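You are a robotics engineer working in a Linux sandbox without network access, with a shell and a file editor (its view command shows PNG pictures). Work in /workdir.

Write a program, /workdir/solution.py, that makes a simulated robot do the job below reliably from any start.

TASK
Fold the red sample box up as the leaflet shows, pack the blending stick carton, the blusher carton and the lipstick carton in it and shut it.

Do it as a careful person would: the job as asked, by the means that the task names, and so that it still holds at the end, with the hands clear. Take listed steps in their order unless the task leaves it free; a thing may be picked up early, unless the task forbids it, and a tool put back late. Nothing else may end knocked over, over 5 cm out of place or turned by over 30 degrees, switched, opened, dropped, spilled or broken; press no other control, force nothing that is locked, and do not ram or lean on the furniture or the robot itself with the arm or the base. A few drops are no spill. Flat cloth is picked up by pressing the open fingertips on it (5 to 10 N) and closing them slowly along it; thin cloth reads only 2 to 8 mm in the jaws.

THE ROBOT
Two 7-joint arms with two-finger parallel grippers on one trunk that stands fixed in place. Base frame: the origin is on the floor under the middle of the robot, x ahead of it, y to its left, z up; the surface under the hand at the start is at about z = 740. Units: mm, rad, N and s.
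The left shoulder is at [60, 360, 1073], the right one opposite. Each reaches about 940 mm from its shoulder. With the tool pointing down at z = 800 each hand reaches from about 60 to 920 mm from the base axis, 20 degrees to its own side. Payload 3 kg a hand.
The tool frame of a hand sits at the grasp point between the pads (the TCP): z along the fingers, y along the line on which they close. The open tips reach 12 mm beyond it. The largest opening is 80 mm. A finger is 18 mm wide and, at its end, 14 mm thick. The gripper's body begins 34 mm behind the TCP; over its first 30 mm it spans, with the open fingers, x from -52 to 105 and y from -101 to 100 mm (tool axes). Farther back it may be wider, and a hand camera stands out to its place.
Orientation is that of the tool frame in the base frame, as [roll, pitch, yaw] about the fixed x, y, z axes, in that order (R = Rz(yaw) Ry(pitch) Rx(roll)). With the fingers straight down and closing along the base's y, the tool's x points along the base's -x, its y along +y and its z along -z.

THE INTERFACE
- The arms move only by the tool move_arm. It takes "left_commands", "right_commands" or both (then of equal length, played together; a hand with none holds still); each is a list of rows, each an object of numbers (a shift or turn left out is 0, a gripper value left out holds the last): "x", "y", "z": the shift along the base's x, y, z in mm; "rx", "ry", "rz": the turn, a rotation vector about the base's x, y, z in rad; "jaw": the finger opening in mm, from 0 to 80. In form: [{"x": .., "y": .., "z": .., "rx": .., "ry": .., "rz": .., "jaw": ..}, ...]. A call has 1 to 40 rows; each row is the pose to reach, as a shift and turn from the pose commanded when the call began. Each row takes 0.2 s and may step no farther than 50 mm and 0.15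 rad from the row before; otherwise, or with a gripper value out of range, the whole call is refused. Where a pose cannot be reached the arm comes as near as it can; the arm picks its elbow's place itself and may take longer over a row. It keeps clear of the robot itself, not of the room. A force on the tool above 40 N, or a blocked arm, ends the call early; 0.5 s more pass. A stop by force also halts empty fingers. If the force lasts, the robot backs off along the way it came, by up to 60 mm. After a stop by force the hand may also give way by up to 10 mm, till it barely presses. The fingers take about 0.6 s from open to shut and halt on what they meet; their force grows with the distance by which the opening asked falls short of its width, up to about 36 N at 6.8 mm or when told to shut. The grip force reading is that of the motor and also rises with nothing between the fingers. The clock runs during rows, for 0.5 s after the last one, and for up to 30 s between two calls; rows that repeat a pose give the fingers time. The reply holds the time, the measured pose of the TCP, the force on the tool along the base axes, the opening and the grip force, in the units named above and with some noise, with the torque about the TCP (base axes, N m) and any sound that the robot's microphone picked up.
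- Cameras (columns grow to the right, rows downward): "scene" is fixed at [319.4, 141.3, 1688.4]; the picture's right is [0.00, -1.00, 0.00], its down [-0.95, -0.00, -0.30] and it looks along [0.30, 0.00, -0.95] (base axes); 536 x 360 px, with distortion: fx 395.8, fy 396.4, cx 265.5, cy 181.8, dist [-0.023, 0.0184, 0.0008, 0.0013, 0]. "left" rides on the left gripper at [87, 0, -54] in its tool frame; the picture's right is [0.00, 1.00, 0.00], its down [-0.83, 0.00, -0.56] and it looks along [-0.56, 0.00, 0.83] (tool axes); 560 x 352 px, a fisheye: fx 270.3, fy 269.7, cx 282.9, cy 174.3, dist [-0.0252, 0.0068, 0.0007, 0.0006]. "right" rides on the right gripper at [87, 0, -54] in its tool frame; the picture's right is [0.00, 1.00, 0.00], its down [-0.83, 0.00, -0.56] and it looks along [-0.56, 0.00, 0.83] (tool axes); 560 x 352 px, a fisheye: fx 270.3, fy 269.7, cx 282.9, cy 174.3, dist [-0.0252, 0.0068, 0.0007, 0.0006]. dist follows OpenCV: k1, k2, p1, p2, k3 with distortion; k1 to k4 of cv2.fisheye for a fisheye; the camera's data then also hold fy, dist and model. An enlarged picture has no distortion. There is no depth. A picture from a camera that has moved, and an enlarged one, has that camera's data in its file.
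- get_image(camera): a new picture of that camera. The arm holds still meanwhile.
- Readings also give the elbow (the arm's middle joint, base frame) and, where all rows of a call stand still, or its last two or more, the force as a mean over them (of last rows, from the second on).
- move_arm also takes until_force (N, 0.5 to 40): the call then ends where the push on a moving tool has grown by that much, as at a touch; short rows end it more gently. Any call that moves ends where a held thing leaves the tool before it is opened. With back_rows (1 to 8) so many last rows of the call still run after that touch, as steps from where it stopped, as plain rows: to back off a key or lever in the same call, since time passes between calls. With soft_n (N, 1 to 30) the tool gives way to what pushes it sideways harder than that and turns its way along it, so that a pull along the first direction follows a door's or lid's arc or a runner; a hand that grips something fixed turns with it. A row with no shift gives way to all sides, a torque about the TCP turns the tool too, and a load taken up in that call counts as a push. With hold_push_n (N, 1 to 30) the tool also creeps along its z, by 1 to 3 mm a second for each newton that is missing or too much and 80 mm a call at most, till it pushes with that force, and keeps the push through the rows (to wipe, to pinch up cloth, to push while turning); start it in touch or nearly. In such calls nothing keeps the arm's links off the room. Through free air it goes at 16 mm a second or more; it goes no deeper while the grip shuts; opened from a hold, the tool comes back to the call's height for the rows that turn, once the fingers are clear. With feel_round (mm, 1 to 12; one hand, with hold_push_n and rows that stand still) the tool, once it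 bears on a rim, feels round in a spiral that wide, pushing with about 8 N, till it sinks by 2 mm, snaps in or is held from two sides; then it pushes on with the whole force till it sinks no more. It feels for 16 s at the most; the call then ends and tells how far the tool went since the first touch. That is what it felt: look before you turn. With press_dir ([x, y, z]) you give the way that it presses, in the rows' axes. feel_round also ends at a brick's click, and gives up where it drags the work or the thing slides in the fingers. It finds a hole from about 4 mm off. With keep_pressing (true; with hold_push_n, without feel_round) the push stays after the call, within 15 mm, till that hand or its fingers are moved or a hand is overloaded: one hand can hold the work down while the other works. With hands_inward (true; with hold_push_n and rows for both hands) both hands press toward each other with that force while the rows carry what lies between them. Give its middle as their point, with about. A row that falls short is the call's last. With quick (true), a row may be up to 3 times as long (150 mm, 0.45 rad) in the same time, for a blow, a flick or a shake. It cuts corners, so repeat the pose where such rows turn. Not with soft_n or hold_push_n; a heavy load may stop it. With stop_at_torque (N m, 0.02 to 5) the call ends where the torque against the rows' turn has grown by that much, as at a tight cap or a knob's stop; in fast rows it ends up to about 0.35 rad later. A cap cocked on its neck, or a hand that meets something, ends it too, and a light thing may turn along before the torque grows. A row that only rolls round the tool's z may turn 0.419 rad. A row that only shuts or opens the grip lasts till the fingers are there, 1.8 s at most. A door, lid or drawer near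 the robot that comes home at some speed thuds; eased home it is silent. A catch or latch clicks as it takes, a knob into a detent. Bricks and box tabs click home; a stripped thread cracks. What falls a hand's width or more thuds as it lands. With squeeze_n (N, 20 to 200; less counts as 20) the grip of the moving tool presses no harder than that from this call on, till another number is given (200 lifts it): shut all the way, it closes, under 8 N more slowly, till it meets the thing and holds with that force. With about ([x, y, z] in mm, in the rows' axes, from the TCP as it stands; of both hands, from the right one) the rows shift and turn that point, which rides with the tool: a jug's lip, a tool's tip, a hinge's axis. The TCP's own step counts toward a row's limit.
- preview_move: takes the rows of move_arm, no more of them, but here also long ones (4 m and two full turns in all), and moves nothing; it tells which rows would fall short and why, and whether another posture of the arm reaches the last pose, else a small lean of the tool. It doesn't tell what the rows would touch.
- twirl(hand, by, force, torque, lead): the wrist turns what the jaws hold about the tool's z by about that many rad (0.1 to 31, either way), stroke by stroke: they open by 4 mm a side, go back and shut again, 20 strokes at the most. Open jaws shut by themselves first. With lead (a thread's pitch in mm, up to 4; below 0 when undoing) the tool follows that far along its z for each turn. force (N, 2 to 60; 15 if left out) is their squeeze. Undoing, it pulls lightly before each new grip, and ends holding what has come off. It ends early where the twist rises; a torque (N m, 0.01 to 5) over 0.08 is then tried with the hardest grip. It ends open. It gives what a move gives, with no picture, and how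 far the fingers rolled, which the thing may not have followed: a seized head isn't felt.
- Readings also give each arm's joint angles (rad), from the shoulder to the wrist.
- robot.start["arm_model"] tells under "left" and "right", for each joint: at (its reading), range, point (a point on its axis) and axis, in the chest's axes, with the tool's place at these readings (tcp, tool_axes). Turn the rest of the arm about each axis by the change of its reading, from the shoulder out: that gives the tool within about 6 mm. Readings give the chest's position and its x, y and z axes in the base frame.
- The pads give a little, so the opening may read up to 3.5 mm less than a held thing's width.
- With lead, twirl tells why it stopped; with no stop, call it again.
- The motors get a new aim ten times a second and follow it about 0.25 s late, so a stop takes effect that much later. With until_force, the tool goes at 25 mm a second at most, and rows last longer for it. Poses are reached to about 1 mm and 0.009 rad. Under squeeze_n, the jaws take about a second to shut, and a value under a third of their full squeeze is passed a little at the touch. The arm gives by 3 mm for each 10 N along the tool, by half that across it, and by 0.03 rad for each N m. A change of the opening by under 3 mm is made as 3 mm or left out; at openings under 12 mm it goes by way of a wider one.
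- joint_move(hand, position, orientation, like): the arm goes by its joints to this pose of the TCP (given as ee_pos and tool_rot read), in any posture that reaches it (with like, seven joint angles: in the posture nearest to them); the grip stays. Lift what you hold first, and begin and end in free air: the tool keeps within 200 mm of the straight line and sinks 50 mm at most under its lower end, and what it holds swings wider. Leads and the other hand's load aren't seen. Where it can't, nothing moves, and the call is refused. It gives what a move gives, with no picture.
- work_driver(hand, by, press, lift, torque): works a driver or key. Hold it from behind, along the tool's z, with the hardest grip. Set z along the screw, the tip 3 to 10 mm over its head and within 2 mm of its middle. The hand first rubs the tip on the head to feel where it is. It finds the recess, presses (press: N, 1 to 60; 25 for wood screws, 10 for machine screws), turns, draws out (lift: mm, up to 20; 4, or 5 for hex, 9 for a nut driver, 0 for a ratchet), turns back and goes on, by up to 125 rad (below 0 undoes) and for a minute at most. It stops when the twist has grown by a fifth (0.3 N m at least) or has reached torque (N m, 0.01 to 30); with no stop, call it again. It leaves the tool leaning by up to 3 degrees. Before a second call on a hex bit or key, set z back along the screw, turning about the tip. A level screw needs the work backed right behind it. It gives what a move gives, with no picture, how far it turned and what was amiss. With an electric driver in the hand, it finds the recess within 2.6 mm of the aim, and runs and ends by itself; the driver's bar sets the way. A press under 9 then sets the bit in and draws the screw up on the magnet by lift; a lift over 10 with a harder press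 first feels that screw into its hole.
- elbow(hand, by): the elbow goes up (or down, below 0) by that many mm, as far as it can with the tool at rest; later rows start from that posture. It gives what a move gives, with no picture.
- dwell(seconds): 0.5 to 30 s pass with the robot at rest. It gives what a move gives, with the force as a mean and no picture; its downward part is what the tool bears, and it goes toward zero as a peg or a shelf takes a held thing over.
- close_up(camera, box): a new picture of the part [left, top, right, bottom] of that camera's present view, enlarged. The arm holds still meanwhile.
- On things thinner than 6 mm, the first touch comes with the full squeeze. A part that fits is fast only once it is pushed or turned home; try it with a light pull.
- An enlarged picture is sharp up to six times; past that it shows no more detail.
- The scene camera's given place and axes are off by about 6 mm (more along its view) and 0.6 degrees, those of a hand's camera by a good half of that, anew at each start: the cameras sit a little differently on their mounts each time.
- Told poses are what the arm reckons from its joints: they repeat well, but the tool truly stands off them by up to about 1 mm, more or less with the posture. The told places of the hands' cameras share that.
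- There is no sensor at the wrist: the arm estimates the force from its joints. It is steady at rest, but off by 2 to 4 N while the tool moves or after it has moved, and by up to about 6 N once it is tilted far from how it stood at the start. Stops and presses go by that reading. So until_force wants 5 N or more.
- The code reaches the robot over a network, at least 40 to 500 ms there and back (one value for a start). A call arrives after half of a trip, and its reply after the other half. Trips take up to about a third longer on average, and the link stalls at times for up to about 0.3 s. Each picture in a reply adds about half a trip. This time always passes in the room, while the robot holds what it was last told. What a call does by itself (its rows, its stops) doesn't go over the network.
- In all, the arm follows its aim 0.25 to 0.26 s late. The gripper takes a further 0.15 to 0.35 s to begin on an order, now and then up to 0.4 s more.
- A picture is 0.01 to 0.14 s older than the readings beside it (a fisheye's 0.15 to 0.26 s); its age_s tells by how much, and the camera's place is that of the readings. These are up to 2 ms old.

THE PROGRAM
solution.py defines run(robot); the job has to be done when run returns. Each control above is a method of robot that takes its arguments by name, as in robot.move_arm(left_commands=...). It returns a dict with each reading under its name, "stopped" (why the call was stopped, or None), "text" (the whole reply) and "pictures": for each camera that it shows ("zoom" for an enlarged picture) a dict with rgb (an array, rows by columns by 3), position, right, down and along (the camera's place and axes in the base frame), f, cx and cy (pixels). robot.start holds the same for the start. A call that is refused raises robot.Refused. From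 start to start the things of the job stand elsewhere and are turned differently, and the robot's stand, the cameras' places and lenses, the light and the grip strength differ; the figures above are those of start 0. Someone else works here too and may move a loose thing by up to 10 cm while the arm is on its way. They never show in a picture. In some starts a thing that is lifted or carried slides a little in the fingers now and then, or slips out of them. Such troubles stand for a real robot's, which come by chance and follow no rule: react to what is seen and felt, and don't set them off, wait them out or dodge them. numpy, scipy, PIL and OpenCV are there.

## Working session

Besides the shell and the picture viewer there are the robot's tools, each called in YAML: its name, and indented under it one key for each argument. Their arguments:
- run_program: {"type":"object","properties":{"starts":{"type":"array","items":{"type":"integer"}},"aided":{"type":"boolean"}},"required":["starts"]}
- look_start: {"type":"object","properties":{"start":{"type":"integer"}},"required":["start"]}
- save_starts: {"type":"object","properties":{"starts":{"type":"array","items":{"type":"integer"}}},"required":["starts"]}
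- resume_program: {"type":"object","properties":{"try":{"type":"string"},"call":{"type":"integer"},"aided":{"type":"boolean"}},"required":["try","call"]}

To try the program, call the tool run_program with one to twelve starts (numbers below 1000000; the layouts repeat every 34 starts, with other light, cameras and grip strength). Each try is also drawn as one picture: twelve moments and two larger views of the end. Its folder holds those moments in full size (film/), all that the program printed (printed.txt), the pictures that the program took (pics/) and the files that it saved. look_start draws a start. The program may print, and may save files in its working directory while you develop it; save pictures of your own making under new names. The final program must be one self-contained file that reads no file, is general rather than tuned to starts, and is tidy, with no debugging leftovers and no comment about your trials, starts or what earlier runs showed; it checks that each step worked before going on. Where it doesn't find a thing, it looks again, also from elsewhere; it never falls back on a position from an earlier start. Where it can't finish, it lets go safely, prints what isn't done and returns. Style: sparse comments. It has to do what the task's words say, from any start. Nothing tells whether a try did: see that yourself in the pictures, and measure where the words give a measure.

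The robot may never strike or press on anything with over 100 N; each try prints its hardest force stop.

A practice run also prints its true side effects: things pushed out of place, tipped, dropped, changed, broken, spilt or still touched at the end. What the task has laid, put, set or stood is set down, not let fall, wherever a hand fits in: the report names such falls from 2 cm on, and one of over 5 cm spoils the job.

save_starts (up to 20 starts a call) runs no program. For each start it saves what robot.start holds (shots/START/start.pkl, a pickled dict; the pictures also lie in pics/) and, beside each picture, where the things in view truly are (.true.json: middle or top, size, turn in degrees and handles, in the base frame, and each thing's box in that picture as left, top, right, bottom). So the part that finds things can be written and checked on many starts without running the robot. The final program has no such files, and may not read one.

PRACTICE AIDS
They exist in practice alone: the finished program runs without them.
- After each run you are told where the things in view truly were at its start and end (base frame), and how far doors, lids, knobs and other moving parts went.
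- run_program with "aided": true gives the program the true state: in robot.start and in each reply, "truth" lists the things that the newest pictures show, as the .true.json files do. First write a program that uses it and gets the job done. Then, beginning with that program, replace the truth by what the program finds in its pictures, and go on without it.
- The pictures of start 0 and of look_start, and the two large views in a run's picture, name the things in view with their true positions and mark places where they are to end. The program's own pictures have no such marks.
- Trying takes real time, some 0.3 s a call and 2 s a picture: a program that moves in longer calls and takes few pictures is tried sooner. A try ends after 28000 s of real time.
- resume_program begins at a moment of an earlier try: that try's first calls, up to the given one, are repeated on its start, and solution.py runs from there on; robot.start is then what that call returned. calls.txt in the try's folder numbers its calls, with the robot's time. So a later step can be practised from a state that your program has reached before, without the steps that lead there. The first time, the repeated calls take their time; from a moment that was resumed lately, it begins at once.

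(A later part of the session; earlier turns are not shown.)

run_program:
  starts: [27,28,29,31,32,33,45,48,50,54,56,58]
  aided: true

```text
start 27: the program ran to its end; ended at 1019 s after 617 calls; force stops 0; side effects: none; picture: runs/056_start27/film.png
truly, at the start (base frame, mm): red sample box middle [696.0, -138.0, 741.0], turned 5.0 degrees; blending stick carton middle [468.0, 166.0, 750.0], turned -91.0 degrees; red sample box inside top [696.0, -136.0, 743.0], turned 5.0 degrees; blusher carton middle [447.0, -40.0, 749.0], turned -106.0 degrees; lipstick carton middle [466.0, -142.0, 751.0], turned 55.0 degrees; red sample box left front ear middle [590.0, -228.0, 741.0], turned to -0.0 degrees (shut 90.0, open 0.0); red sample box inner wall middle [707.0, -265.0, 741.0], turned to 0.0 degrees (shut 90.0, open 0.0); red sample box left lid wing middle [581.0, 6.0, 741.0], turned to 0.0 degrees (shut 90.0, open 0.0); red sample box wall top middle [705.0, -241.0, 741.0], turned to -0.0 degrees (shut 90.0, open 0.0); red sample box lid flap middle [677.0, 81.0, 741.0], turned to 0.0 degrees (shut 90.0, open 0.0); red sample box front wall middle [703.0, -216.0, 741.0], turned to -0.0 degrees (shut 90.0, open 0.0); red sample box left side middle [583.0, -148.0, 741.0], turned to 0.0 degrees (shut 90.0, open 0.0); red sample box lid middle [683.0, 13.0, 741.0], turned to -0.0 degrees (shut 90.0, open 0.0); red sample box left back ear middle [577.0, -70.0, 741.0], turned to 0.0 degrees (shut 90.0, open 0.0); gold applicator head middle [557.0, 344.0, 762.0], turned -78.0 degrees; gold applicator head middle [638.0, 347.0, 762.0], turned -96.0 degrees
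truly, at the end (base frame, mm): red sample box inside top [484.0, -81.0, 743.0], turned -3.0 degrees; red sample box wall top middle [482.0, -136.0, 785.0], turned to 80.2 degrees (shut 90.0, open 0.0); red sample box lid flap middle [482.0, -128.0, 767.0], turned to 86.5 degrees (shut 90.0, open 0.0); red sample box front wall middle [482.0, -140.0, 763.0], turned to 89.4 degrees (shut 90.0, open 0.0); red sample box inner wall middle [482.0, -132.0, 765.0], turned to 98.7 degrees (shut 90.0, open 0.0); red sample box lid middle [484.0, -76.0, 785.0], turned to 92.9 degrees (shut 90.0, open 0.0); red sample box left lid wing middle [398.0, -74.0, 769.0], turned to 93.3 degrees (shut 90.0, open 0.0); red sample box right side middle [576.0, -87.0, 763.0], turned to 89.4 degrees (shut 90.0, open 0.0); red sample box left side middle [393.0, -79.0, 763.0], turned to 89.4 degrees (shut 90.0, open 0.0); red sample box back wall middle [487.0, -25.0, 763.0], turned to 87.0 degrees (shut 90.0, open 0.0); gold applicator head middle [557.0, 344.0, 762.0], turned -78.0 degrees; gold applicator head middle [638.0, 347.0, 762.0], turned -96.0 degrees; gold applicator head middle [555.0, 408.0, 762.0], turned -91.0 degrees; gold applicator head middle [642.0, 409.0, 762.0], turned -100.0 degrees; red cap middle [515.0, 503.0, 752.0], turned 0.0 degrees; red cap middle [569.0, 502.0, 752.0], turned 0.0 degrees
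truly, parts that move: red sample box left front ear turns from 90 (shut) to 0 (open) degrees: -0 at the start, -26.1 to 159 on the way, 89.5 at the end; red sample box inner wall turns from 90 (shut) to 0 (open) degrees: 0 at the start, 0 to 108.5 on the way, 98.7 at the end; red sample box left lid wing turns from 90 (shut) to 0 (open) degrees: 0 at the start, -0.3 to 157.5 on the way, 93.3 at the end; red sample box wall top turns from 90 (shut) to 0 (open) degrees: -0 at the start, -0 to 98.3 on the way, 80.2 at the end; red sample box lid flap turns from 90 (shut) to 0 (open) degrees: 0 at the start, -0.1 to 111.3 on the way, 86.5 at the end; red sample box front wall turns from 90 (shut) to 0 (open) degrees: -0 at the start, -0.1 to 91.6 on the way, 89.4 at the end; red sample box left side turns from 90 (shut) to 0 (open) degrees: 0 at the start, -0.4 to 145.4 on the way, 89.4 at the end; red sample box lid turns from 90 (shut) to 0 (open) degrees: -0 at the start, -0.6 to 92.9 on the way, 92.9 at the end

start 28: the program ran to its end; ended at 1111 s after 626 calls; force stops 1, the hardest at 42 N; side effects: none; picture: runs/056_start28/film.png
truly, at the start (base frame, mm): red sample box middle [695.0, -213.0, 741.0], turned 5.0 degrees; blending stick carton middle [576.0, 107.0, 750.0], turned 166.0 degrees; red sample box inside top [695.0, -211.0, 743.0], turned 5.0 degrees; blusher carton middle [512.0, -379.0, 749.0], turned -143.0 degrees; lipstick carton middle [496.0, -245.0, 751.0], turned -45.0 degrees; red sample box left front ear middle [589.0, -302.0, 741.0], turned to -0.0 degrees (shut 90.0, open 0.0); red sample box left side middle [583.0, -222.0, 741.0], turned to 0.0 degrees (shut 90.0, open 0.0); red sample box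 left lid wing middle [581.0, -68.0, 741.0], turned to 0.0 degrees (shut 90.0, open 0.0); red sample box left back ear middle [577.0, -145.0, 741.0], turned to 0.0 degrees (shut 90.0, open 0.0); red sample box front wall middle [702.0, -291.0, 741.0], turned to -0.0 degrees (shut 90.0, open 0.0); red sample box wall top middle [704.0, -316.0, 741.0], turned to -0.0 degrees (shut 90.0, open 0.0); red sample box inner wall middle [706.0, -340.0, 741.0], turned to 0.0 degrees (shut 90.0, open 0.0); red sample box lid flap middle [678.0, 6.0, 741.0], turned to 0.0 degrees (shut 90.0, open 0.0); red sample box lid middle [683.0, -62.0, 741.0], turned to -0.0 degrees (shut 90.0, open 0.0); red sample box back wall middle [689.0, -135.0, 741.0], turned to -0.0 degrees (shut 90.0, open 0.0)
truly, at the end (base frame, mm): red sample box inside top [530.0, -128.0, 743.0], turned -2.0 degrees; red sample box wall top middle [528.0, -183.0, 785.0], turned to 79.9 degrees (shut 90.0, open 0.0); red sample box front wall middle [528.0, -186.0, 763.0], turned to 89.4 degrees (shut 90.0, open 0.0); red sample box inner wall middle [528.0, -179.0, 765.0], turned to 99.0 degrees (shut 90.0, open 0.0); red sample box lid flap middle [529.0, -175.0, 765.0], turned to 85.6 degrees (shut 90.0, open 0.0); red sample box lid middle [530.0, -122.0, 784.0], turned to 93.9 degrees (shut 90.0, open 0.0); red sample box right side middle [622.0, -132.0, 763.0], turned to 89.5 degrees (shut 90.0, open 0.0); red sample box left side middle [438.0, -127.0, 763.0], turned to 89.4 degrees (shut 90.0, open 0.0); red sample box back wall middle [532.0, -72.0, 763.0], turned to 87.1 degrees (shut 90.0, open 0.0); gold applicator head middle [607.0, 294.0, 762.0], turned -78.0 degrees; gold applicator head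 middle [688.0, 297.0, 762.0], turned -96.0 degrees; gold applicator head middle [605.0, 358.0, 762.0], turned -91.0 degrees; gold applicator head middle [692.0, 359.0, 762.0], turned -100.0 degrees; red cap middle [565.0, 454.0, 752.0], turned 0.0 degrees; red cap middle [619.0, 453.0, 752.0], turned 0.0 degrees
truly, parts that move: red sample box left front ear turns from 90 (shut) to 0 (open) degrees: -0 at the start, -27.9 to 156.7 on the way, 89.5 at the end; red sample box left side turns from 90 (shut) to 0 (open) degrees: 0 at the start, -0.3 to 146.5 on the way, 89.4 at the end; red sample box left lid wing turns from 90 (shut) to 0 (open) degrees: 0 at the start, -0.2 to 160.5 on the way, 95.2 at the end; red sample box left back ear turns from 90 (shut) to 0 (open) degrees: 0 at the start, -27.9 to 155.4 on the way, 89.3 at the end; red sample box front wall turns from 90 (shut) to 0 (open) degrees: -0 at the start, -0.1 to 90.9 on the way, 89.4 at the end; red sample box wall top turns from 90 (shut) to 0 (open) degrees: -0 at the start, -0 to 98.8 on the way, 79.9 at the end; red sample box inner wall turns from 90 (shut) to 0 (open) degrees: 0 at the start, 0 to 108.6 on the way, 99 at the end; red sample box lid flap turns from 90 (shut) to 0 (open) degrees: 0 at the start, -0.1 to 108.9 on the way, 85.6 at the end

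start 29: the program ran to its end; ended at 1078 s after 675 calls; force stops 0; side effects: none; picture: runs/056_start29/film.png
truly, at the start (base frame, mm): red sample box middle [666.0, 44.0, 741.0], turned 77.0 degrees; blending stick carton middle [516.0, 269.0, 750.0], turned -139.0 degrees; red sample box inside top [664.0, 44.0, 743.0], turned 77.0 degrees; blusher carton middle [619.0, -220.0, 749.0], turned -54.0 degrees; lipstick carton middle [621.0, -300.0, 751.0], turned 31.0 degrees; red sample box right lid wing middle [539.0, 178.0, 741.0], turned to 0.0 degrees (shut 90.0, open 0.0); red sample box right back ear middle [615.0, 171.0, 741.0], turned to 0.0 degrees (shut 90.0, open 0.0); red sample box lid middle [518.0, 78.0, 741.0], turned to -0.0 degrees (shut 90.0, open 0.0); red sample box lid flap middle [451.0, 93.0, 741.0], turned to 0.0 degrees (shut 90.0, open 0.0); gold applicator head middle [607.0, 394.0, 762.0], turned -78.0 degrees; red sample box back wall middle [589.0, 61.0, 741.0], turned to -0.0 degrees (shut 90.0, open 0.0); red sample box right side middle [691.0, 154.0, 741.0], turned to 0.0 degrees (shut 90.0, open 0.0); red sample box left back ear middle [564.0, -49.0, 741.0], turned to 0.0 degrees (shut 90.0, open 0.0); red sample box left side middle [640.0, -66.0, 741.0], turned to 0.0 degrees (shut 90.0, open 0.0); gold applicator head middle [688.0, 397.0, 762.0], turned -96.0 degrees; gold applicator head middle [605.0, 458.0, 762.0], turned -91.0 degrees
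truly, at the end (base frame, mm): red sample box inside top [535.0, -71.0, 743.0], turned -2.0 degrees; red sample box wall top middle [533.0, -126.0, 785.0], turned to 83.0 degrees (shut 90.0, open 0.0); red sample box lid flap middle [533.0, -117.0, 767.0], turned to 86.5 degrees (shut 90.0, open 0.0); red sample box front wall middle [533.0, -129.0, 763.0], turned to 89.3 degrees (shut 90.0, open 0.0); red sample box inner wall middle [533.0, -122.0, 764.0], turned to 96.0 degrees (shut 90.0, open 0.0); red sample box lid middle [535.0, -65.0, 784.0], turned to 92.9 degrees (shut 90.0, open 0.0); red sample box right side middle [626.0, -76.0, 763.0], turned to 89.4 degrees (shut 90.0, open 0.0); red sample box left side middle [443.0, -69.0, 763.0], turned to 89.4 degrees (shut 90.0, open 0.0); red sample box back wall middle [537.0, -15.0, 763.0], turned to 87.0 degrees (shut 90.0, open 0.0); gold applicator head middle [607.0, 394.0, 762.0], turned -78.0 degrees; gold applicator head middle [688.0, 397.0, 762.0], turned -96.0 degrees; gold applicator head middle [605.0, 458.0, 762.0], turned -91.0 degrees; gold applicator head middle [692.0, 459.0, 762.0], turned -100.0 degrees
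truly, parts that move: red sample box right lid wing turns from 90 (shut) to 0 (open) degrees: 0 at the start, 0 to 156.7 on the way, 92.7 at the end; red sample box right back ear turns from 90 (shut) to 0 (open) degrees: 0 at the start, -27 to 155.6 on the way, 89.3 at the end; red sample box lid turns from 90 (shut) to 0 (open) degrees: -0 at the start, -0.8 to 92.9 on the way, 92.9 at the end; red sample box lid flap turns from 90 (shut) to 0 (open) degrees: 0 at the start, -0.1 to 109.9 on the way, 86.5 at the end; red sample box back wall turns from 90 (shut) to 0 (open) degrees: -0 at the start, -2.5 to 90.6 on the way, 87 at the end; red sample box right side turns from 90 (shut) to 0 (open) degrees: 0 at the start, 0 to 145.7 on the way, 89.4 at the end; red sample box left back ear turns from 90 (shut) to 0 (open) degrees: 0 at the start, -27.7 to 157 on the way, 89.3 at the end; red sample box left side turns from 90 (shut) to 0 (open) degrees: 0 at the start, -0.6 to 146 on the way, 89.4 at the end

start 31: the program ran to its end; ended at 1301 s after 677 calls; force stops 1, the hardest at 40 N; side effects: none; picture: runs/056_start31/film.png
truly, at the start (base frame, mm): red sample box middle [619.0, 35.0, 741.0], turned 118.0 degrees; blending stick carton middle [421.0, 293.0, 750.0], turned -84.0 degrees; red sample box inside top [618.0, 35.0, 743.0], turned 118.0 degrees; blusher carton middle [467.0, -283.0, 749.0], turned 7.0 degrees; lipstick carton middle [644.0, -215.0, 751.0], turned -168.0 degrees; red sample box right front ear middle [637.0, 173.0, 741.0], turned to -0.0 degrees (shut 90.0, open 0.0); red sample box right side middle [566.0, 135.0, 741.0], turned to 0.0 degrees (shut 90.0, open 0.0); red sample box front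 wall middle [689.0, 72.0, 741.0], turned to -0.0 degrees (shut 90.0, open 0.0); red sample box wall top middle [711.0, 84.0, 741.0], turned to -0.0 degrees (shut 90.0, open 0.0); red sample box left lid wing middle [532.0, -127.0, 741.0], turned to 0.0 degrees (shut 90.0, open 0.0); red sample box inner wall middle [732.0, 95.0, 741.0], turned to 0.0 degrees (shut 90.0, open 0.0); red sample box right back ear middle [498.0, 99.0, 741.0], turned to 0.0 degrees (shut 90.0, open 0.0); red sample box left back ear middle [604.0, -101.0, 741.0], turned to 0.0 degrees (shut 90.0, open 0.0); gold applicator head middle [588.0, 397.0, 762.0], turned -96.0 degrees; red sample box back wall middle [550.0, -1.0, 741.0], turned to -0.0 degrees (shut 90.0, open 0.0); gold applicator head middle [507.0, 394.0, 762.0], turned -78.0 degrees
truly, at the end (base frame, mm): red sample box middle [429.0, -71.0, 741.0], turned -2.0 degrees; red sample box inside top [429.0, -69.0, 743.0], turned -2.0 degrees; red sample box wall top middle [427.0, -124.0, 785.0], turned to 80.0 degrees (shut 90.0, open 0.0); red sample box lid flap middle [427.0, -116.0, 766.0], turned to 86.1 degrees (shut 90.0, open 0.0); red sample box front wall middle [427.0, -127.0, 763.0], turned to 89.4 degrees (shut 90.0, open 0.0); red sample box inner wall middle [427.0, -120.0, 765.0], turned to 98.9 degrees (shut 90.0, open 0.0); red sample box lid middle [430.0, -63.0, 784.0], turned to 93.4 degrees (shut 90.0, open 0.0); red sample box right side middle [521.0, -74.0, 763.0], turned to 89.4 degrees (shut 90.0, open 0.0); red sample box left side middle [338.0, -67.0, 763.0], turned to 89.4 degrees (shut 90.0, open 0.0); red sample box back wall middle [432.0, -13.0, 763.0], turned to 87.1 degrees (shut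 90.0, open 0.0); gold applicator head middle [507.0, 394.0, 762.0], turned -78.0 degrees; gold applicator head middle [588.0, 397.0, 762.0], turned -96.0 degrees; gold applicator head middle [505.0, 458.0, 762.0], turned -91.0 degrees; gold applicator head middle [592.0, 459.0, 762.0], turned -100.0 degrees
truly, parts that move: red sample box right front ear turns from 90 (shut) to 0 (open) degrees: -0 at the start, -26.8 to 156.2 on the way, 89.5 at the end; red sample box right side turns from 90 (shut) to 0 (open) degrees: 0 at the start, 0 to 145.6 on the way, 89.4 at the end; red sample box front wall turns from 90 (shut) to 0 (open) degrees: -0 at the start, -0.1 to 90.9 on the way, 89.4 at the end; red sample box wall top turns from 90 (shut) to 0 (open) degrees: -0 at the start, -0 to 98.5 on the way, 80 at the end; red sample box left lid wing turns from 90 (shut) to 0 (open) degrees: 0 at the start, -0.2 to 162.8 on the way, 96.8 at the end; red sample box inner wall turns from 90 (shut) to 0 (open) degrees: 0 at the start, 0 to 108.4 on the way, 98.9 at the end; red sample box right back ear turns from 90 (shut) to 0 (open) degrees: 0 at the start, -26.8 to 155.6 on the way, 89.3 at the end; red sample box left back ear turns from 90 (shut) to 0 (open) degrees: 0 at the start, -27.9 to 157.8 on the way, 89.3 at the end

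start 32: the program ran to its end; ended at 1201 s after 624 calls; force stops 1, the hardest at 40 N; side effects: none; picture: runs/056_start32/film.png
truly, at the start (base frame, mm): red sample box middle [597.0, -44.0, 741.0], turned -78.0 degrees; blending stick carton middle [643.0, 214.0, 750.0], turned -50.0 degrees; red sample box inside top [599.0, -44.0, 743.0], turned -78.0 degrees; blusher carton middle [684.0, -236.0, 749.0], turned 147.0 degrees; lipstick carton middle [545.0, -268.0, 751.0], turned -153.0 degrees; red sample box right side middle [620.0, -155.0, 741.0], turned to 0.0 degrees (shut 90.0, open 0.0); red sample box right front ear middle [541.0, -171.0, 741.0], turned to -0.0 degrees (shut 90.0, open 0.0); red sample box right back ear middle [696.0, -139.0, 741.0], turned to 0.0 degrees (shut 90.0, open 0.0); red sample box left back ear middle [651.0, 82.0, 741.0], turned to 0.0 degrees (shut 90.0, open 0.0); red sample box left side middle [575.0, 67.0, 741.0], turned to 0.0 degrees (shut 90.0, open 0.0); red sample box left lid wing middle [727.0, 87.0, 741.0], turned to 0.0 degrees (shut 90.0, open 0.0); red sample box left front ear middle [496.0, 51.0, 741.0], turned to -0.0 degrees (shut 90.0, open 0.0); red sample box right lid wing middle [769.0, -113.0, 741.0], turned to 0.0 degrees (shut 90.0, open 0.0); red sample box front wall middle [521.0, -60.0, 741.0], turned to -0.0 degrees (shut 90.0, open 0.0); red sample box wall top middle [496.0, -65.0, 741.0], turned to -0.0 degrees (shut 90.0, open 0.0); red sample box inner wall middle [472.0, -70.0, 741.0], turned to -0.0 degrees (shut 90.0, open 0.0)
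truly, at the end (base frame, mm): red sample box middle [532.0, -69.0, 741.0], turned -2.0 degrees; red sample box inside top [532.0, -67.0, 743.0], turned -2.0 degrees; red sample box wall top middle [530.0, -122.0, 785.0], turned to 85.0 degrees (shut 90.0, open 0.0); red sample box front wall middle [530.0, -126.0, 763.0], turned to 89.3 degrees (shut 90.0, open 0.0); red sample box inner wall middle [530.0, -118.0, 764.0], turned to 94.1 degrees (shut 90.0, open 0.0); red sample box lid flap middle [530.0, -114.0, 765.0], turned to 85.4 degrees (shut 90.0, open 0.0); red sample box lid middle [532.0, -62.0, 783.0], turned to 94.1 degrees (shut 90.0, open 0.0); red sample box left side middle [440.0, -66.0, 763.0], turned to 89.5 degrees (shut 90.0, open 0.0); red sample box right side middle [623.0, -72.0, 763.0], turned to 89.5 degrees (shut 90.0, open 0.0); red sample box back wall middle [534.0, -11.0, 763.0], turned to 87.1 degrees (shut 90.0, open 0.0); gold applicator head middle [607.0, 394.0, 762.0], turned -78.0 degrees; gold applicator head middle [688.0, 397.0, 762.0], turned -96.0 degrees; gold applicator head middle [605.0, 458.0, 762.0], turned -91.0 degrees; gold applicator head middle [692.0, 459.0, 762.0], turned -100.0 degrees
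truly, parts that move: red sample box right side turns from 90 (shut) to 0 (open) degrees: 0 at the start, 0 to 145.2 on the way, 89.5 at the end; red sample box right front ear turns from 90 (shut) to 0 (open) degrees: -0 at the start, -25.5 to 160.5 on the way, 89.5 at the end; red sample box right back ear turns from 90 (shut) to 0 (open) degrees: 0 at the start, -25.5 to 156.2 on the way, 89.3 at the end; red sample box left back ear turns from 90 (shut) to 0 (open) degrees: 0 at the start, -29.9 to 157.5 on the way, 89.3 at the end; red sample box left side turns from 90 (shut) to 0 (open) degrees: 0 at the start, -0.6 to 147 on the way, 89.5 at the end; red sample box left lid wing turns from 90 (shut) to 0 (open) degrees: 0 at the start, 0 to 160.4 on the way, 95.3 at the end; red sample box left front ear turns from 90 (shut) to 0 (open) degrees: -0 at the start, -29.9 to 155.4 on the way, 89.5 at the end; red sample box right lid wing turns from 90 (shut) to 0 (open) degrees: 0 at the start, 0 to 158.8 on the way, 94.2 at the end

start 33: the program ran to its end; ended at 1116 s after 623 calls; force stops 0; side effects: none; picture: runs/056_start33/film.png
truly, at the start (base frame, mm): red sample box middle [502.0, -24.0, 741.0], turned -67.0 degrees; blending stick carton middle [408.0, 162.0, 750.0], turned 93.0 degrees; red sample box inside top [504.0, -23.0, 743.0], turned -67.0 degrees; blusher carton middle [483.0, -261.0, 749.0], turned 132.0 degrees; lipstick carton middle [601.0, -210.0, 751.0], turned 44.0 degrees; red sample box left lid wing middle [605.0, 130.0, 741.0], turned to 0.0 degrees (shut 90.0, open 0.0); red sample box left back ear middle [531.0, 110.0, 741.0], turned to 0.0 degrees (shut 90.0, open 0.0); red sample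 box left side middle [459.0, 80.0, 741.0], turned to 0.0 degrees (shut 90.0, open 0.0); red sample box lid middle [642.0, 34.0, 741.0], turned to -0.0 degrees (shut 90.0, open 0.0); red sample box back wall middle [575.0, 6.0, 741.0], turned to -0.0 degrees (shut 90.0, open 0.0); red sample box lid flap middle [705.0, 61.0, 741.0], turned to 0.0 degrees (shut 90.0, open 0.0); gold applicator head middle [588.0, 397.0, 762.0], turned -96.0 degrees; gold applicator head middle [507.0, 394.0, 762.0], turned -78.0 degrees; red sample box left front ear middle [385.0, 49.0, 741.0], turned to -0.0 degrees (shut 90.0, open 0.0); gold applicator head middle [592.0, 459.0, 762.0], turned -100.0 degrees; red sample box right front ear middle [472.0, -159.0, 741.0], turned to -0.0 degrees (shut 90.0, open 0.0)
truly, at the end (base frame, mm): red sample box middle [427.0, -66.0, 741.0], turned -2.0 degrees; red sample box inside top [427.0, -64.0, 743.0], turned -2.0 degrees; red sample box wall top middle [424.0, -119.0, 785.0], turned to 80.4 degrees (shut 90.0, open 0.0); red sample box front wall middle [424.0, -123.0, 763.0], turned to 89.4 degrees (shut 90.0, open 0.0); red sample box inner wall middle [424.0, -116.0, 765.0], turned to 98.5 degrees (shut 90.0, open 0.0); red sample box lid flap middle [425.0, -112.0, 763.0], turned to 87.2 degrees (shut 90.0, open 0.0); red sample box lid middle [427.0, -61.0, 782.0], turned to 92.9 degrees (shut 90.0, open 0.0); red sample box left side middle [335.0, -62.0, 763.0], turned to 89.4 degrees (shut 90.0, open 0.0); red sample box right side middle [518.0, -70.0, 763.0], turned to 89.4 degrees (shut 90.0, open 0.0); red sample box back wall middle [429.0, -9.0, 763.0], turned to 89.5 degrees (shut 90.0, open 0.0); gold applicator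 head middle [507.0, 394.0, 762.0], turned -78.0 degrees; gold applicator head middle [588.0, 397.0, 762.0], turned -96.0 degrees; gold applicator head middle [505.0, 458.0, 762.0], turned -91.0 degrees; gold applicator head middle [592.0, 459.0, 762.0], turned -100.0 degrees
truly, parts that move: red sample box left lid wing turns from 90 (shut) to 0 (open) degrees: 0 at the start, 0 to 161.3 on the way, 95.8 at the end; red sample box left back ear turns from 90 (shut) to 0 (open) degrees: 0 at the start, -39.2 to 156.4 on the way, 89.5 at the end; red sample box left side turns from 90 (shut) to 0 (open) degrees: 0 at the start, -0.4 to 149.2 on the way, 89.4 at the end; red sample box lid turns from 90 (shut) to 0 (open) degrees: -0 at the start, -1.2 to 92.9 on the way, 92.9 at the end; red sample box back wall turns from 90 (shut) to 0 (open) degrees: -0 at the start, -1.8 to 90.6 on the way, 89.5 at the end; red sample box lid flap turns from 90 (shut) to 0 (open) degrees: 0 at the start, -0.1 to 108.6 on the way, 87.2 at the end; red sample box left front ear turns from 90 (shut) to 0 (open) degrees: -0 at the start, -39.2 to 160.5 on the way, 89.5 at the end; red sample box right front ear turns from 90 (shut) to 0 (open) degrees: -0 at the start, -27.3 to 156.6 on the way, 89.5 at the end

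start 45: the program ran to its end; ended at 1048 s after 627 calls; force stops 0; side effects: none; picture: runs/056_start45/film.png
truly, at the start (base frame, mm): red sample box middle [534.0, -89.0, 741.0], turned -90.0 degrees; blending stick carton middle [485.0, 142.0, 750.0], turned -7.0 degrees; red sample box inside top [536.0, -89.0, 743.0], turned -90.0 degrees; blusher carton middle [606.0, -325.0, 749.0], turned -176.0 degrees; lipstick carton middle [507.0, -297.0, 751.0], turned 6.0 degrees; red sample box left back ear middle [612.0, 24.0, 741.0], turned to 0.0 degrees (shut 90.0, open 0.0); red sample box left side middle [534.0, 24.0, 741.0], turned to 0.0 degrees (shut 90.0, open 0.0); red sample box left lid wing middle [688.0, 13.0, 741.0], turned to 0.0 degrees (shut 90.0, open 0.0); red sample box back wall middle [612.0, -89.0, 741.0], turned to -0.0 degrees (shut 90.0, open 0.0); red sample box lid middle [685.0, -90.0, 741.0], turned to -0.0 degrees (shut 90.0, open 0.0); red sample box left front ear middle [454.0, 24.0, 741.0], turned to -0.0 degrees (shut 90.0, open 0.0); red sample box lid flap middle [754.0, -90.0, 741.0], turned to 0.0 degrees (shut 90.0, open 0.0); red sample box right side middle [533.0, -202.0, 741.0], turned to 0.0 degrees (shut 90.0, open 0.0); red sample box right back ear middle [611.0, -202.0, 741.0], turned to 0.0 degrees (shut 90.0, open 0.0); red sample box front wall middle [456.0, -89.0, 741.0], turned to -0.0 degrees (shut 90.0, open 0.0); red sample box wall top middle [431.0, -89.0, 741.0], turned to -0.0 degrees (shut 90.0, open 0.0)
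truly, at the end (base frame, mm): red sample box inside top [488.0, -124.0, 743.0], turned -2.0 degrees; red sample box wall top middle [486.0, -179.0, 785.0], turned to 80.6 degrees (shut 90.0, open 0.0); red sample box lid flap middle [486.0, -171.0, 767.0], turned to 86.6 degrees (shut 90.0, open 0.0); red sample box front wall middle [486.0, -183.0, 763.0], turned to 89.4 degrees (shut 90.0, open 0.0); red sample box inner wall middle [486.0, -176.0, 764.0], turned to 98.3 degrees (shut 90.0, open 0.0); red sample box lid middle [488.0, -119.0, 785.0], turned to 92.8 degrees (shut 90.0, open 0.0); red sample box right side middle [580.0, -129.0, 763.0], turned to 89.4 degrees (shut 90.0, open 0.0); red sample box left side middle [396.0, -122.0, 763.0], turned to 89.4 degrees (shut 90.0, open 0.0); red sample box back wall middle [490.0, -68.0, 763.0], turned to 87.0 degrees (shut 90.0, open 0.0); gold applicator head middle [557.0, 294.0, 762.0], turned -78.0 degrees; gold applicator head middle [638.0, 297.0, 762.0], turned -96.0 degrees; gold applicator head middle [555.0, 358.0, 762.0], turned -91.0 degrees; gold applicator head middle [642.0, 359.0, 762.0], turned -100.0 degrees; red cap middle [515.0, 454.0, 752.0], turned 0.0 degrees; red cap middle [569.0, 453.0, 752.0], turned 0.0 degrees
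truly, parts that move: red sample box left back ear turns from 90 (shut) to 0 (open) degrees: 0 at the start, -33.2 to 156.2 on the way, 89.3 at the end; red sample box left side turns from 90 (shut) to 0 (open) degrees: 0 at the start, -0.5 to 147.8 on the way, 89.4 at the end; red sample box left lid wing turns from 90 (shut) to 0 (open) degrees: 0 at the start, 0 to 161.4 on the way, 95.8 at the end; red sample box back wall turns from 90 (shut) to 0 (open) degrees: -0 at the start, -2.4 to 90.6 on the way, 87 at the end; red sample box lid turns from 90 (shut) to 0 (open) degrees: -0 at the start, -0.6 to 93 on the way, 92.8 at the end; red sample box left front ear turns from 90 (shut) to 0 (open) degrees: -0 at the start, -33.3 to 156.6 on the way, 89.5 at the end; red sample box lid flap turns from 90 (shut) to 0 (open) degrees: 0 at the start, -0.1 to 109 on the way, 86.6 at the end; red sample box right side turns from 90 (shut) to 0 (open) degrees: 0 at the start, 0 to 144.4 on the way, 89.4 at the end

start 48: the program ran to its end; ended at 1184 s after 623 calls; force stops 0; side effects: none; picture: runs/056_start48/film.png
truly, at the start (base frame, mm): red sample box middle [605.0, 18.0, 741.0], turned -83.0 degrees; blending stick carton middle [525.0, 289.0, 750.0], turned 109.0 degrees; red sample box inside top [606.0, 18.0, 743.0], turned -83.0 degrees; blusher carton middle [770.0, -221.0, 749.0], turned -167.0 degrees; lipstick carton middle [604.0, -193.0, 751.0], turned -96.0 degrees; red sample box left front ear middle [511.0, 120.0, 741.0], turned to -0.0 degrees (shut 90.0, open 0.0); red sample box left side middle [591.0, 130.0, 741.0], turned to 0.0 degrees (shut 90.0, open 0.0); red sample box front wall middle [527.0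, 8.0, 741.0], turned to -0.0 degrees (shut 90.0, open 0.0); red sample box wall top middle [502.0, 5.0, 741.0], turned to -0.0 degrees (shut 90.0, open 0.0); red sample box right side middle [619.0, -94.0, 741.0], turned to 0.0 degrees (shut 90.0, open 0.0); red sample box left back ear middle [668.0, 140.0, 741.0], turned to 0.0 degrees (shut 90.0, open 0.0); red sample box inner wall middle [478.0, 2.0, 741.0], turned to 0.0 degrees (shut 90.0, open 0.0); red sample box right front ear middle [539.0, -104.0, 741.0], turned to -0.0 degrees (shut 90.0, open 0.0); red sample box right back ear middle [696.0, -84.0, 741.0], turned to 0.0 degrees (shut 90.0, open 0.0); red sample box back wall middle [682.0, 28.0, 741.0], turned to -0.0 degrees (shut 90.0, open 0.0); red sample box left lid wing middle [744.0, 139.0, 741.0], turned to 0.0 degrees (shut 90.0, open 0.0)
truly, at the end (base frame, mm): red sample box middle [535.0, -70.0, 741.0], turned -2.0 degrees; red sample box inside top [535.0, -68.0, 743.0], turned -2.0 degrees; red sample box wall top middle [533.0, -123.0, 785.0], turned to 80.1 degrees (shut 90.0, open 0.0); red sample box front wall middle [533.0, -126.0, 763.0], turned to 89.4 degrees (shut 90.0, open 0.0); red sample box inner wall middle [533.0, -119.0, 765.0], turned to 99.0 degrees (shut 90.0, open 0.0); red sample box lid flap middle [533.0, -116.0, 763.0], turned to 86.3 degrees (shut 90.0, open 0.0); red sample box lid middle [535.0, -64.0, 782.0], turned to 93.5 degrees (shut 90.0, open 0.0); red sample box right side middle [627.0, -73.0, 763.0], turned to 89.4 degrees (shut 90.0, open 0.0); red sample box left side middle [444.0, -66.0, 763.0], turned to 89.4 degrees (shut 90.0, open 0.0); red sample box back wall middle [538.0, -13.0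, 763.0], turned to 88.9 degrees (shut 90.0, open 0.0); gold applicator head middle [607.0, 444.0, 762.0], turned -78.0 degrees; gold applicator head middle [688.0, 447.0, 762.0], turned -96.0 degrees; leaflet middle [955.0, 175.0, 873.0], turned -92.0 degrees; gold applicator head middle [605.0, 508.0, 762.0], turned -91.0 degrees
truly, parts that move: red sample box left front ear turns from 90 (shut) to 0 (open) degrees: -0 at the start, -28.2 to 157.6 on the way, 89.5 at the end; red sample box left side turns from 90 (shut) to 0 (open) degrees: 0 at the start, -0.3 to 146.7 on the way, 89.4 at the end; red sample box front wall turns from 90 (shut) to 0 (open) degrees: -0 at the start, -0 to 90.7 on the way, 89.4 at the end; red sample box wall top turns from 90 (shut) to 0 (open) degrees: -0 at the start, -0 to 98.6 on the way, 80.1 at the end; red sample box right side turns from 90 (shut) to 0 (open) degrees: 0 at the start, 0 to 144.5 on the way, 89.4 at the end; red sample box left back ear turns from 90 (shut) to 0 (open) degrees: 0 at the start, -28.2 to 155.9 on the way, 89.5 at the end; red sample box inner wall turns from 90 (shut) to 0 (open) degrees: 0 at the start, 0 to 109.3 on the way, 99 at the end; red sample box right front ear turns from 90 (shut) to 0 (open) degrees: -0 at the start, -23.6 to 156.2 on the way, 89.5 at the end

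start 50: the program ran to its end; ended at 1070 s after 697 calls; force stops 1, the hardest at 46 N; side effects: none; picture: runs/056_start50/film.png
truly, at the start (base frame, mm): red sample box middle [532.0, -33.0, 741.0], turned -62.0 degrees; blending stick carton middle [488.0, 232.0, 750.0], turned 156.0 degrees; red sample box inside top [533.0, -32.0, 743.0], turned -62.0 degrees; blusher carton middle [541.0, -341.0, 749.0], turned -108.0 degrees; lipstick carton middle [613.0, -233.0, 751.0], turned 166.0 degrees; red sample box left lid wing middle [620.0, 129.0, 741.0], turned to 0.0 degrees (shut 90.0, open 0.0); red sample box left back ear middle [548.0, 103.0, 741.0], turned to 0.0 degrees (shut 90.0, open 0.0); red sample box lid middle [666.0, 37.0, 741.0], turned to -0.0 degrees (shut 90.0, open 0.0); red sample box back wall middle [601.0, 3.0, 741.0], turned to -0.0 degrees (shut 90.0, open 0.0); red sample box lid flap middle [727.0, 69.0, 741.0], turned to 0.0 degrees (shut 90.0, open 0.0); red sample box left side middle [479.0, 67.0, 741.0], turned to 0.0 degrees (shut 90.0, open 0.0); gold applicator head middle [588.0, 347.0, 762.0], turned -96.0 degrees; gold applicator head middle [507.0, 344.0, 762.0], turned -78.0 degrees; red sample box right lid wing middle [716.0, -52.0, 741.0], turned to 0.0 degrees (shut 90.0, open 0.0); red sample box left front ear middle [408.0, 30.0, 741.0], turned to -0.0 degrees (shut 90.0, open 0.0); red sample box right front ear middle [513.0, -170.0, 741.0], turned to -0.0 degrees (shut 90.0, open 0.0)
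truly, at the end (base frame, mm): red sample box middle [430.0, -72.0, 741.0], turned -3.0 degrees; red sample box inside top [430.0, -70.0, 743.0], turned -3.0 degrees; red sample box wall top middle [427.0, -125.0, 785.0], turned to 81.3 degrees (shut 90.0, open 0.0); red sample box lid flap middle [427.0, -117.0, 768.0], turned to 86.7 degrees (shut 90.0, open 0.0); red sample box front wall middle [427.0, -128.0, 763.0], turned to 89.4 degrees (shut 90.0, open 0.0); red sample box inner wall middle [427.0, -121.0, 764.0], turned to 97.7 degrees (shut 90.0, open 0.0); red sample box lid middle [430.0, -65.0, 785.0], turned to 92.7 degrees (shut 90.0, open 0.0); red sample box left side middle [338.0, -67.0, 763.0], turned to 89.4 degrees (shut 90.0, open 0.0); red sample box right side middle [521.0, -77.0, 763.0], turned to 89.4 degrees (shut 90.0, open 0.0); red sample box back wall middle [433.0, -14.0, 763.0], turned to 87.0 degrees (shut 90.0, open 0.0); gold applicator head middle [507.0, 344.0, 762.0], turned -78.0 degrees; gold applicator head middle [588.0, 347.0, 762.0], turned -96.0 degrees; gold applicator head middle [505.0, 408.0, 762.0], turned -91.0 degrees; gold applicator head middle [592.0, 409.0, 762.0], turned -100.0 degrees; red cap middle [465.0, 504.0, 752.0], turned 0.0 degrees; red cap middle [519.0, 503.0, 752.0], turned 0.0 degrees
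truly, parts that move: red sample box left lid wing turns from 90 (shut) to 0 (open) degrees: 0 at the start, 0 to 159 on the way, 94.2 at the end; red sample box left back ear turns from 90 (shut) to 0 (open) degrees: 0 at the start, -39.5 to 158.1 on the way, 89.3 at the end; red sample box lid turns from 90 (shut) to 0 (open) degrees: -0 at the start, -0.4 to 92.7 on the way, 92.7 at the end; red sample box back wall turns from 90 (shut) to 0 (open) degrees: -0 at the start, -2.4 to 90.6 on the way, 87 at the end; red sample box lid flap turns from 90 (shut) to 0 (open) degrees: 0 at the start, -0.1 to 110.3 on the way, 86.7 at the end; red sample box left side turns from 90 (shut) to 0 (open) degrees: 0 at the start, -0.4 to 149.3 on the way, 89.4 at the end; red sample box right lid wing turns from 90 (shut) to 0 (open) degrees: 0 at the start, 0 to 159.6 on the way, 94.6 at the end; red sample box left front ear turns from 90 (shut) to 0 (open) degrees: -0 at the start, -39.6 to 157.5 on the way, 89.5 at the end

start 54: the program ran to its end; ended at 1032 s after 667 calls; force stops 2, the hardest at 40 N; side effects: none; picture: runs/056_start54/film.png
truly, at the start (base frame, mm): red sample box middle [598.0, -60.0, 741.0], turned -78.0 degrees; blending stick carton middle [652.0, 233.0, 750.0], turned 21.0 degrees; red sample box inside top [600.0, -60.0, 743.0], turned -78.0 degrees; blusher carton middle [592.0, -286.0, 749.0], turned -71.0 degrees; lipstick carton middle [685.0, -331.0, 751.0], turned -150.0 degrees; gold applicator head middle [638.0, 297.0, 762.0], turned -96.0 degrees; gold applicator head middle [557.0, 294.0, 762.0], turned -78.0 degrees; red sample box left back ear middle [651.0, 66.0, 741.0], turned to 0.0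 degrees (shut 90.0, open 0.0); red sample box left side middle [575.0, 51.0, 741.0], turned to 0.0 degrees (shut 90.0, open 0.0); red sample box left lid wing middle [728.0, 72.0, 741.0], turned to 0.0 degrees (shut 90.0, open 0.0); gold applicator head middle [642.0, 359.0, 762.0], turned -100.0 degrees; gold applicator head middle [555.0, 358.0, 762.0], turned -91.0 degrees; red sample box left front ear middle [496.0, 34.0, 741.0], turned to -0.0 degrees (shut 90.0, open 0.0); red sample box back wall middle [675.0, -44.0, 741.0], turned to -0.0 degrees (shut 90.0, open 0.0); red sample box lid middle [746.0, -29.0, 741.0], turned to -0.0 degrees (shut 90.0, open 0.0); red cap middle [623.0, 450.0, 752.0], turned 0.0 degrees
truly, at the end (base frame, mm): red sample box middle [488.0, -129.0, 741.0], turned 0.0 degrees; red sample box inside top [488.0, -128.0, 743.0], turned 0.0 degrees; red sample box wall top middle [488.0, -183.0, 785.0], turned to 81.9 degrees (shut 90.0, open 0.0); red sample box lid flap middle [488.0, -175.0, 767.0], turned to 86.5 degrees (shut 90.0, open 0.0); red sample box front wall middle [488.0, -186.0, 763.0], turned to 89.4 degrees (shut 90.0, open 0.0); red sample box inner wall middle [488.0, -179.0, 764.0], turned to 97.1 degrees (shut 90.0, open 0.0); red sample box lid middle [488.0, -122.0, 784.0], turned to 92.9 degrees (shut 90.0, open 0.0); red sample box right side middle [580.0, -129.0, 763.0], turned to 89.4 degrees (shut 90.0, open 0.0); red sample box left side middle [396.0, -130.0, 763.0], turned to 89.4 degrees (shut 90.0, open 0.0); red sample box back wall middle [488.0, -72.0, 763.0], turned to 87.0 degrees (shut 90.0, open 0.0); gold applicator head middle [557.0, 294.0, 762.0], turned -78.0 degrees; gold applicator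 head middle [638.0, 297.0, 762.0], turned -96.0 degrees; gold applicator head middle [555.0, 358.0, 762.0], turned -91.0 degrees; gold applicator head middle [642.0, 359.0, 762.0], turned -100.0 degrees; red cap middle [515.0, 454.0, 752.0], turned 0.0 degrees; red cap middle [569.0, 453.0, 752.0], turned 0.0 degrees
truly, parts that move: red sample box left back ear turns from 90 (shut) to 0 (open) degrees: 0 at the start, -32.6 to 156.7 on the way, 89.3 at the end; red sample box left side turns from 90 (shut) to 0 (open) degrees: 0 at the start, -1.2 to 147.6 on the way, 89.4 at the end; red sample box left lid wing turns from 90 (shut) to 0 (open) degrees: 0 at the start, 0 to 159.6 on the way, 94.7 at the end; red sample box left front ear turns from 90 (shut) to 0 (open) degrees: -0 at the start, -32.6 to 157.5 on the way, 89.5 at the end; red sample box back wall turns from 90 (shut) to 0 (open) degrees: -0 at the start, -2.2 to 90.6 on the way, 87 at the end; red sample box lid turns from 90 (shut) to 0 (open) degrees: -0 at the start, -1.6 to 92.9 on the way, 92.9 at the end; red sample box right front ear turns from 90 (shut) to 0 (open) degrees: -0 at the start, -17.1 to 157.8 on the way, 89.5 at the end; red sample box right side turns from 90 (shut) to 0 (open) degrees: 0 at the start, 0 to 142.1 on the way, 89.4 at the end

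start 56: the program ran to its end; ended at 1167 s after 649 calls; force stops 0; side effects: none; picture: runs/056_start56/film.png
truly, at the start (base frame, mm): red sample box middle [641.0, 7.0, 741.0], turned -90.0 degrees; blending stick carton middle [565.0, 201.0, 750.0], turned -34.0 degrees; red sample box inside top [643.0, 7.0, 743.0], turned -90.0 degrees; blusher carton middle [679.0, -168.0, 749.0], turned -180.0 degrees; lipstick carton middle [833.0, -199.0, 751.0], turned -155.0 degrees; red sample box right front ear middle [561.0, -106.0, 741.0], turned to -0.0 degrees (shut 90.0, open 0.0); red sample box right side middle [641.0, -106.0, 741.0], turned to 0.0 degrees (shut 90.0, open 0.0); red sample box left front ear middle [561.0, 120.0, 741.0], turned to -0.0 degrees (shut 90.0, open 0.0); red sample box left side middle [641.0, 120.0, 741.0], turned to 0.0 degrees (shut 90.0, open 0.0); red sample box right back ear middle [719.0, -106.0, 741.0], turned to 0.0 degrees (shut 90.0, open 0.0); red sample box wall top middle [538.0, 7.0, 741.0], turned to -0.0 degrees (shut 90.0, open 0.0); red sample box inner wall middle [513.0, 7.0, 741.0], turned to -0.0 degrees (shut 90.0, open 0.0); red sample box front wall middle [563.0, 7.0, 741.0], turned to -0.0 degrees (shut 90.0, open 0.0); red sample box left back ear middle [719.0, 120.0, 741.0], turned to 0.0 degrees (shut 90.0, open 0.0); gold applicator head middle [657.0, 394.0, 762.0], turned -78.0 degrees; red sample box right lid wing middle [795.0, -95.0, 741.0], turned to 0.0 degrees (shut 90.0, open 0.0)
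truly, at the end (base frame, mm): red sample box inside top [586.0, -62.0, 743.0], turned -3.0 degrees; red sample box wall top middle [583.0, -117.0, 785.0], turned to 79.8 degrees (shut 90.0, open 0.0); red sample box lid flap middle [583.0, -109.0, 768.0], turned to 86.9 degrees (shut 90.0, open 0.0); red sample box front wall middle [583.0, -121.0, 763.0], turned to 89.4 degrees (shut 90.0, open 0.0); red sample box inner wall middle [583.0, -113.0, 765.0], turned to 99.1 degrees (shut 90.0, open 0.0); red sample box lid middle [586.0, -57.0, 785.0], turned to 92.5 degrees (shut 90.0, open 0.0); red sample box left side middle [494.0, -59.0, 763.0], turned to 89.4 degrees (shut 90.0, open 0.0); red sample box right side middle [677.0, -68.0, 763.0], turned to 89.4 degrees (shut 90.0, open 0.0); red sample box back wall middle [588.0, -6.0, 763.0], turned to 87.0 degrees (shut 90.0, open 0.0); gold applicator head middle [657.0, 394.0, 762.0], turned -78.0 degrees; gold applicator head middle [738.0, 397.0, 762.0], turned -96.0 degrees; gold applicator head middle [655.0, 459.0, 762.0], turned -91.0 degrees; gold applicator head middle [742.0, 459.0, 762.0], turned -100.0 degrees
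truly, parts that move: red sample box right front ear turns from 90 (shut) to 0 (open) degrees: -0 at the start, -22.1 to 159.2 on the way, 89.5 at the end; red sample box right side turns from 90 (shut) to 0 (open) degrees: 0 at the start, 0 to 143.9 on the way, 89.4 at the end; red sample box left front ear turns from 90 (shut) to 0 (open) degrees: -0 at the start, -27.9 to 157.2 on the way, 89.5 at the end; red sample box left side turns from 90 (shut) to 0 (open) degrees: 0 at the start, -0.3 to 146.5 on the way, 89.4 at the end; red sample box right back ear turns from 90 (shut) to 0 (open) degrees: 0 at the start, -22 to 155 on the way, 89.3 at the end; red sample box wall top turns from 90 (shut) to 0 (open) degrees: -0 at the start, -0 to 97.8 on the way, 79.8 at the end; red sample box inner wall turns from 90 (shut) to 0 (open) degrees: -0 at the start, -0 to 109 on the way, 99.1 at the end; red sample box front wall turns from 90 (shut) to 0 (open) degrees: -0 at the start, -0.1 to 91 on the way, 89.4 at the end

start 58: the program ran to its end; ended at 1258 s after 663 calls; force stops 0; side effects: none; picture: runs/056_start58/film.png
truly, at the start (base frame, mm): red sample box middle [552.0, -77.0, 741.0], turned 139.0 degrees; blending stick carton middle [397.0, 124.0, 750.0], turned -147.0 degrees; red sample box inside top [551.0, -78.0, 743.0], turned 139.0 degrees; blusher carton middle [628.0, -266.0, 749.0], turned 110.0 degrees; lipstick carton middle [657.0, -391.0, 751.0], turned -64.0 degrees; red sample box left lid wing middle [528.0, -260.0, 741.0], turned to 0.0 degrees (shut 90.0, open 0.0); red sample box right front ear middle [520.0, 58.0, 741.0], turned to -0.0 degrees (shut 90.0, open 0.0); red sample box lid flap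 middle [407.0, -242.0, 741.0], turned to 0.0 degrees (shut 90.0, open 0.0); red sample box inner wall middle [636.0, 19.0, 741.0], turned to 0.0 degrees (shut 90.0, open 0.0); red sample box wall top middle [620.0, 1.0, 741.0], turned to -0.0 degrees (shut 90.0, open 0.0); red sample box front wall middle [604.0, -18.0, 741.0], turned to -0.0 degrees (shut 90.0, open 0.0); red sample box right side middle [467.0, -2.0, 741.0], turned to 0.0 degrees (shut 90.0, open 0.0); red sample box lid middle [452.0, -191.0, 741.0], turned to -0.0 degrees (shut 90.0, open 0.0); red sample box left back ear middle [586.0, -210.0, 741.0], turned to 0.0 degrees (shut 90.0, open 0.0); gold applicator head middle [588.0, 297.0, 762.0], turned -96.0 degrees; gold applicator head middle [507.0, 294.0, 762.0], turned -78.0 degrees
truly, at the end (base frame, mm): red sample box wall top middle [429.0, -123.0, 785.0], turned to 81.2 degrees (shut 90.0, open 0.0); red sample box front wall middle [429.0, -127.0, 763.0], turned to 89.4 degrees (shut 90.0, open 0.0); red sample box lid flap middle [429.0, -115.0, 766.0], turned to 85.7 degrees (shut 90.0, open 0.0); red sample box inner wall middle [429.0, -119.0, 764.0], turned to 97.7 degrees (shut 90.0, open 0.0); red sample box lid middle [431.0, -63.0, 784.0], turned to 93.8 degrees (shut 90.0, open 0.0); red sample box left lid wing middle [346.0, -62.0, 768.0], turned to 97.1 degrees (shut 90.0, open 0.0); red sample box left side middle [339.0, -67.0, 763.0], turned to 89.4 degrees (shut 90.0, open 0.0); red sample box right side middle [522.0, -73.0, 763.0], turned to 89.4 degrees (shut 90.0, open 0.0); red sample box back wall middle [432.0, -12.0, 763.0], turned to 87.1 degrees (shut 90.0, open 0.0); gold applicator head middle [507.0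, 294.0, 762.0], turned -78.0 degrees; gold applicator head middle [588.0, 297.0, 762.0], turned -96.0 degrees; gold applicator head middle [505.0, 358.0, 762.0], turned -91.0 degrees; gold applicator head middle [592.0, 359.0, 762.0], turned -100.0 degrees; red cap middle [465.0, 453.0, 752.0], turned 0.0 degrees; red cap middle [519.0, 452.0, 752.0], turned 0.0 degrees; red cap middle [573.0, 450.0, 752.0], turned 0.0 degrees
truly, parts that move: red sample box left lid wing turns from 90 (shut) to 0 (open) degrees: 0 at the start, 0 to 163.3 on the way, 97.1 at the end; red sample box right front ear turns from 90 (shut) to 0 (open) degrees: -0 at the start, -27.9 to 158.4 on the way, 89.8 at the end; red sample box lid flap turns from 90 (shut) to 0 (open) degrees: 0 at the start, -0.1 to 109.9 on the way, 85.7 at the end; red sample box inner wall turns from 90 (shut) to 0 (open) degrees: 0 at the start, 0 to 108 on the way, 97.7 at the end; red sample box wall top turns from 90 (shut) to 0 (open) degrees: -0 at the start, -0 to 98.6 on the way, 81.2 at the end; red sample box front wall turns from 90 (shut) to 0 (open) degrees: -0 at the start, -0 to 90.8 on the way, 89.4 at the end; red sample box right side turns from 90 (shut) to 0 (open) degrees: 0 at the start, 0 to 146.4 on the way, 89.4 at the end; red sample box lid turns from 90 (shut) to 0 (open) degrees: -0 at the start, -0.3 to 93.8 on the way, 93.8 at the end
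```

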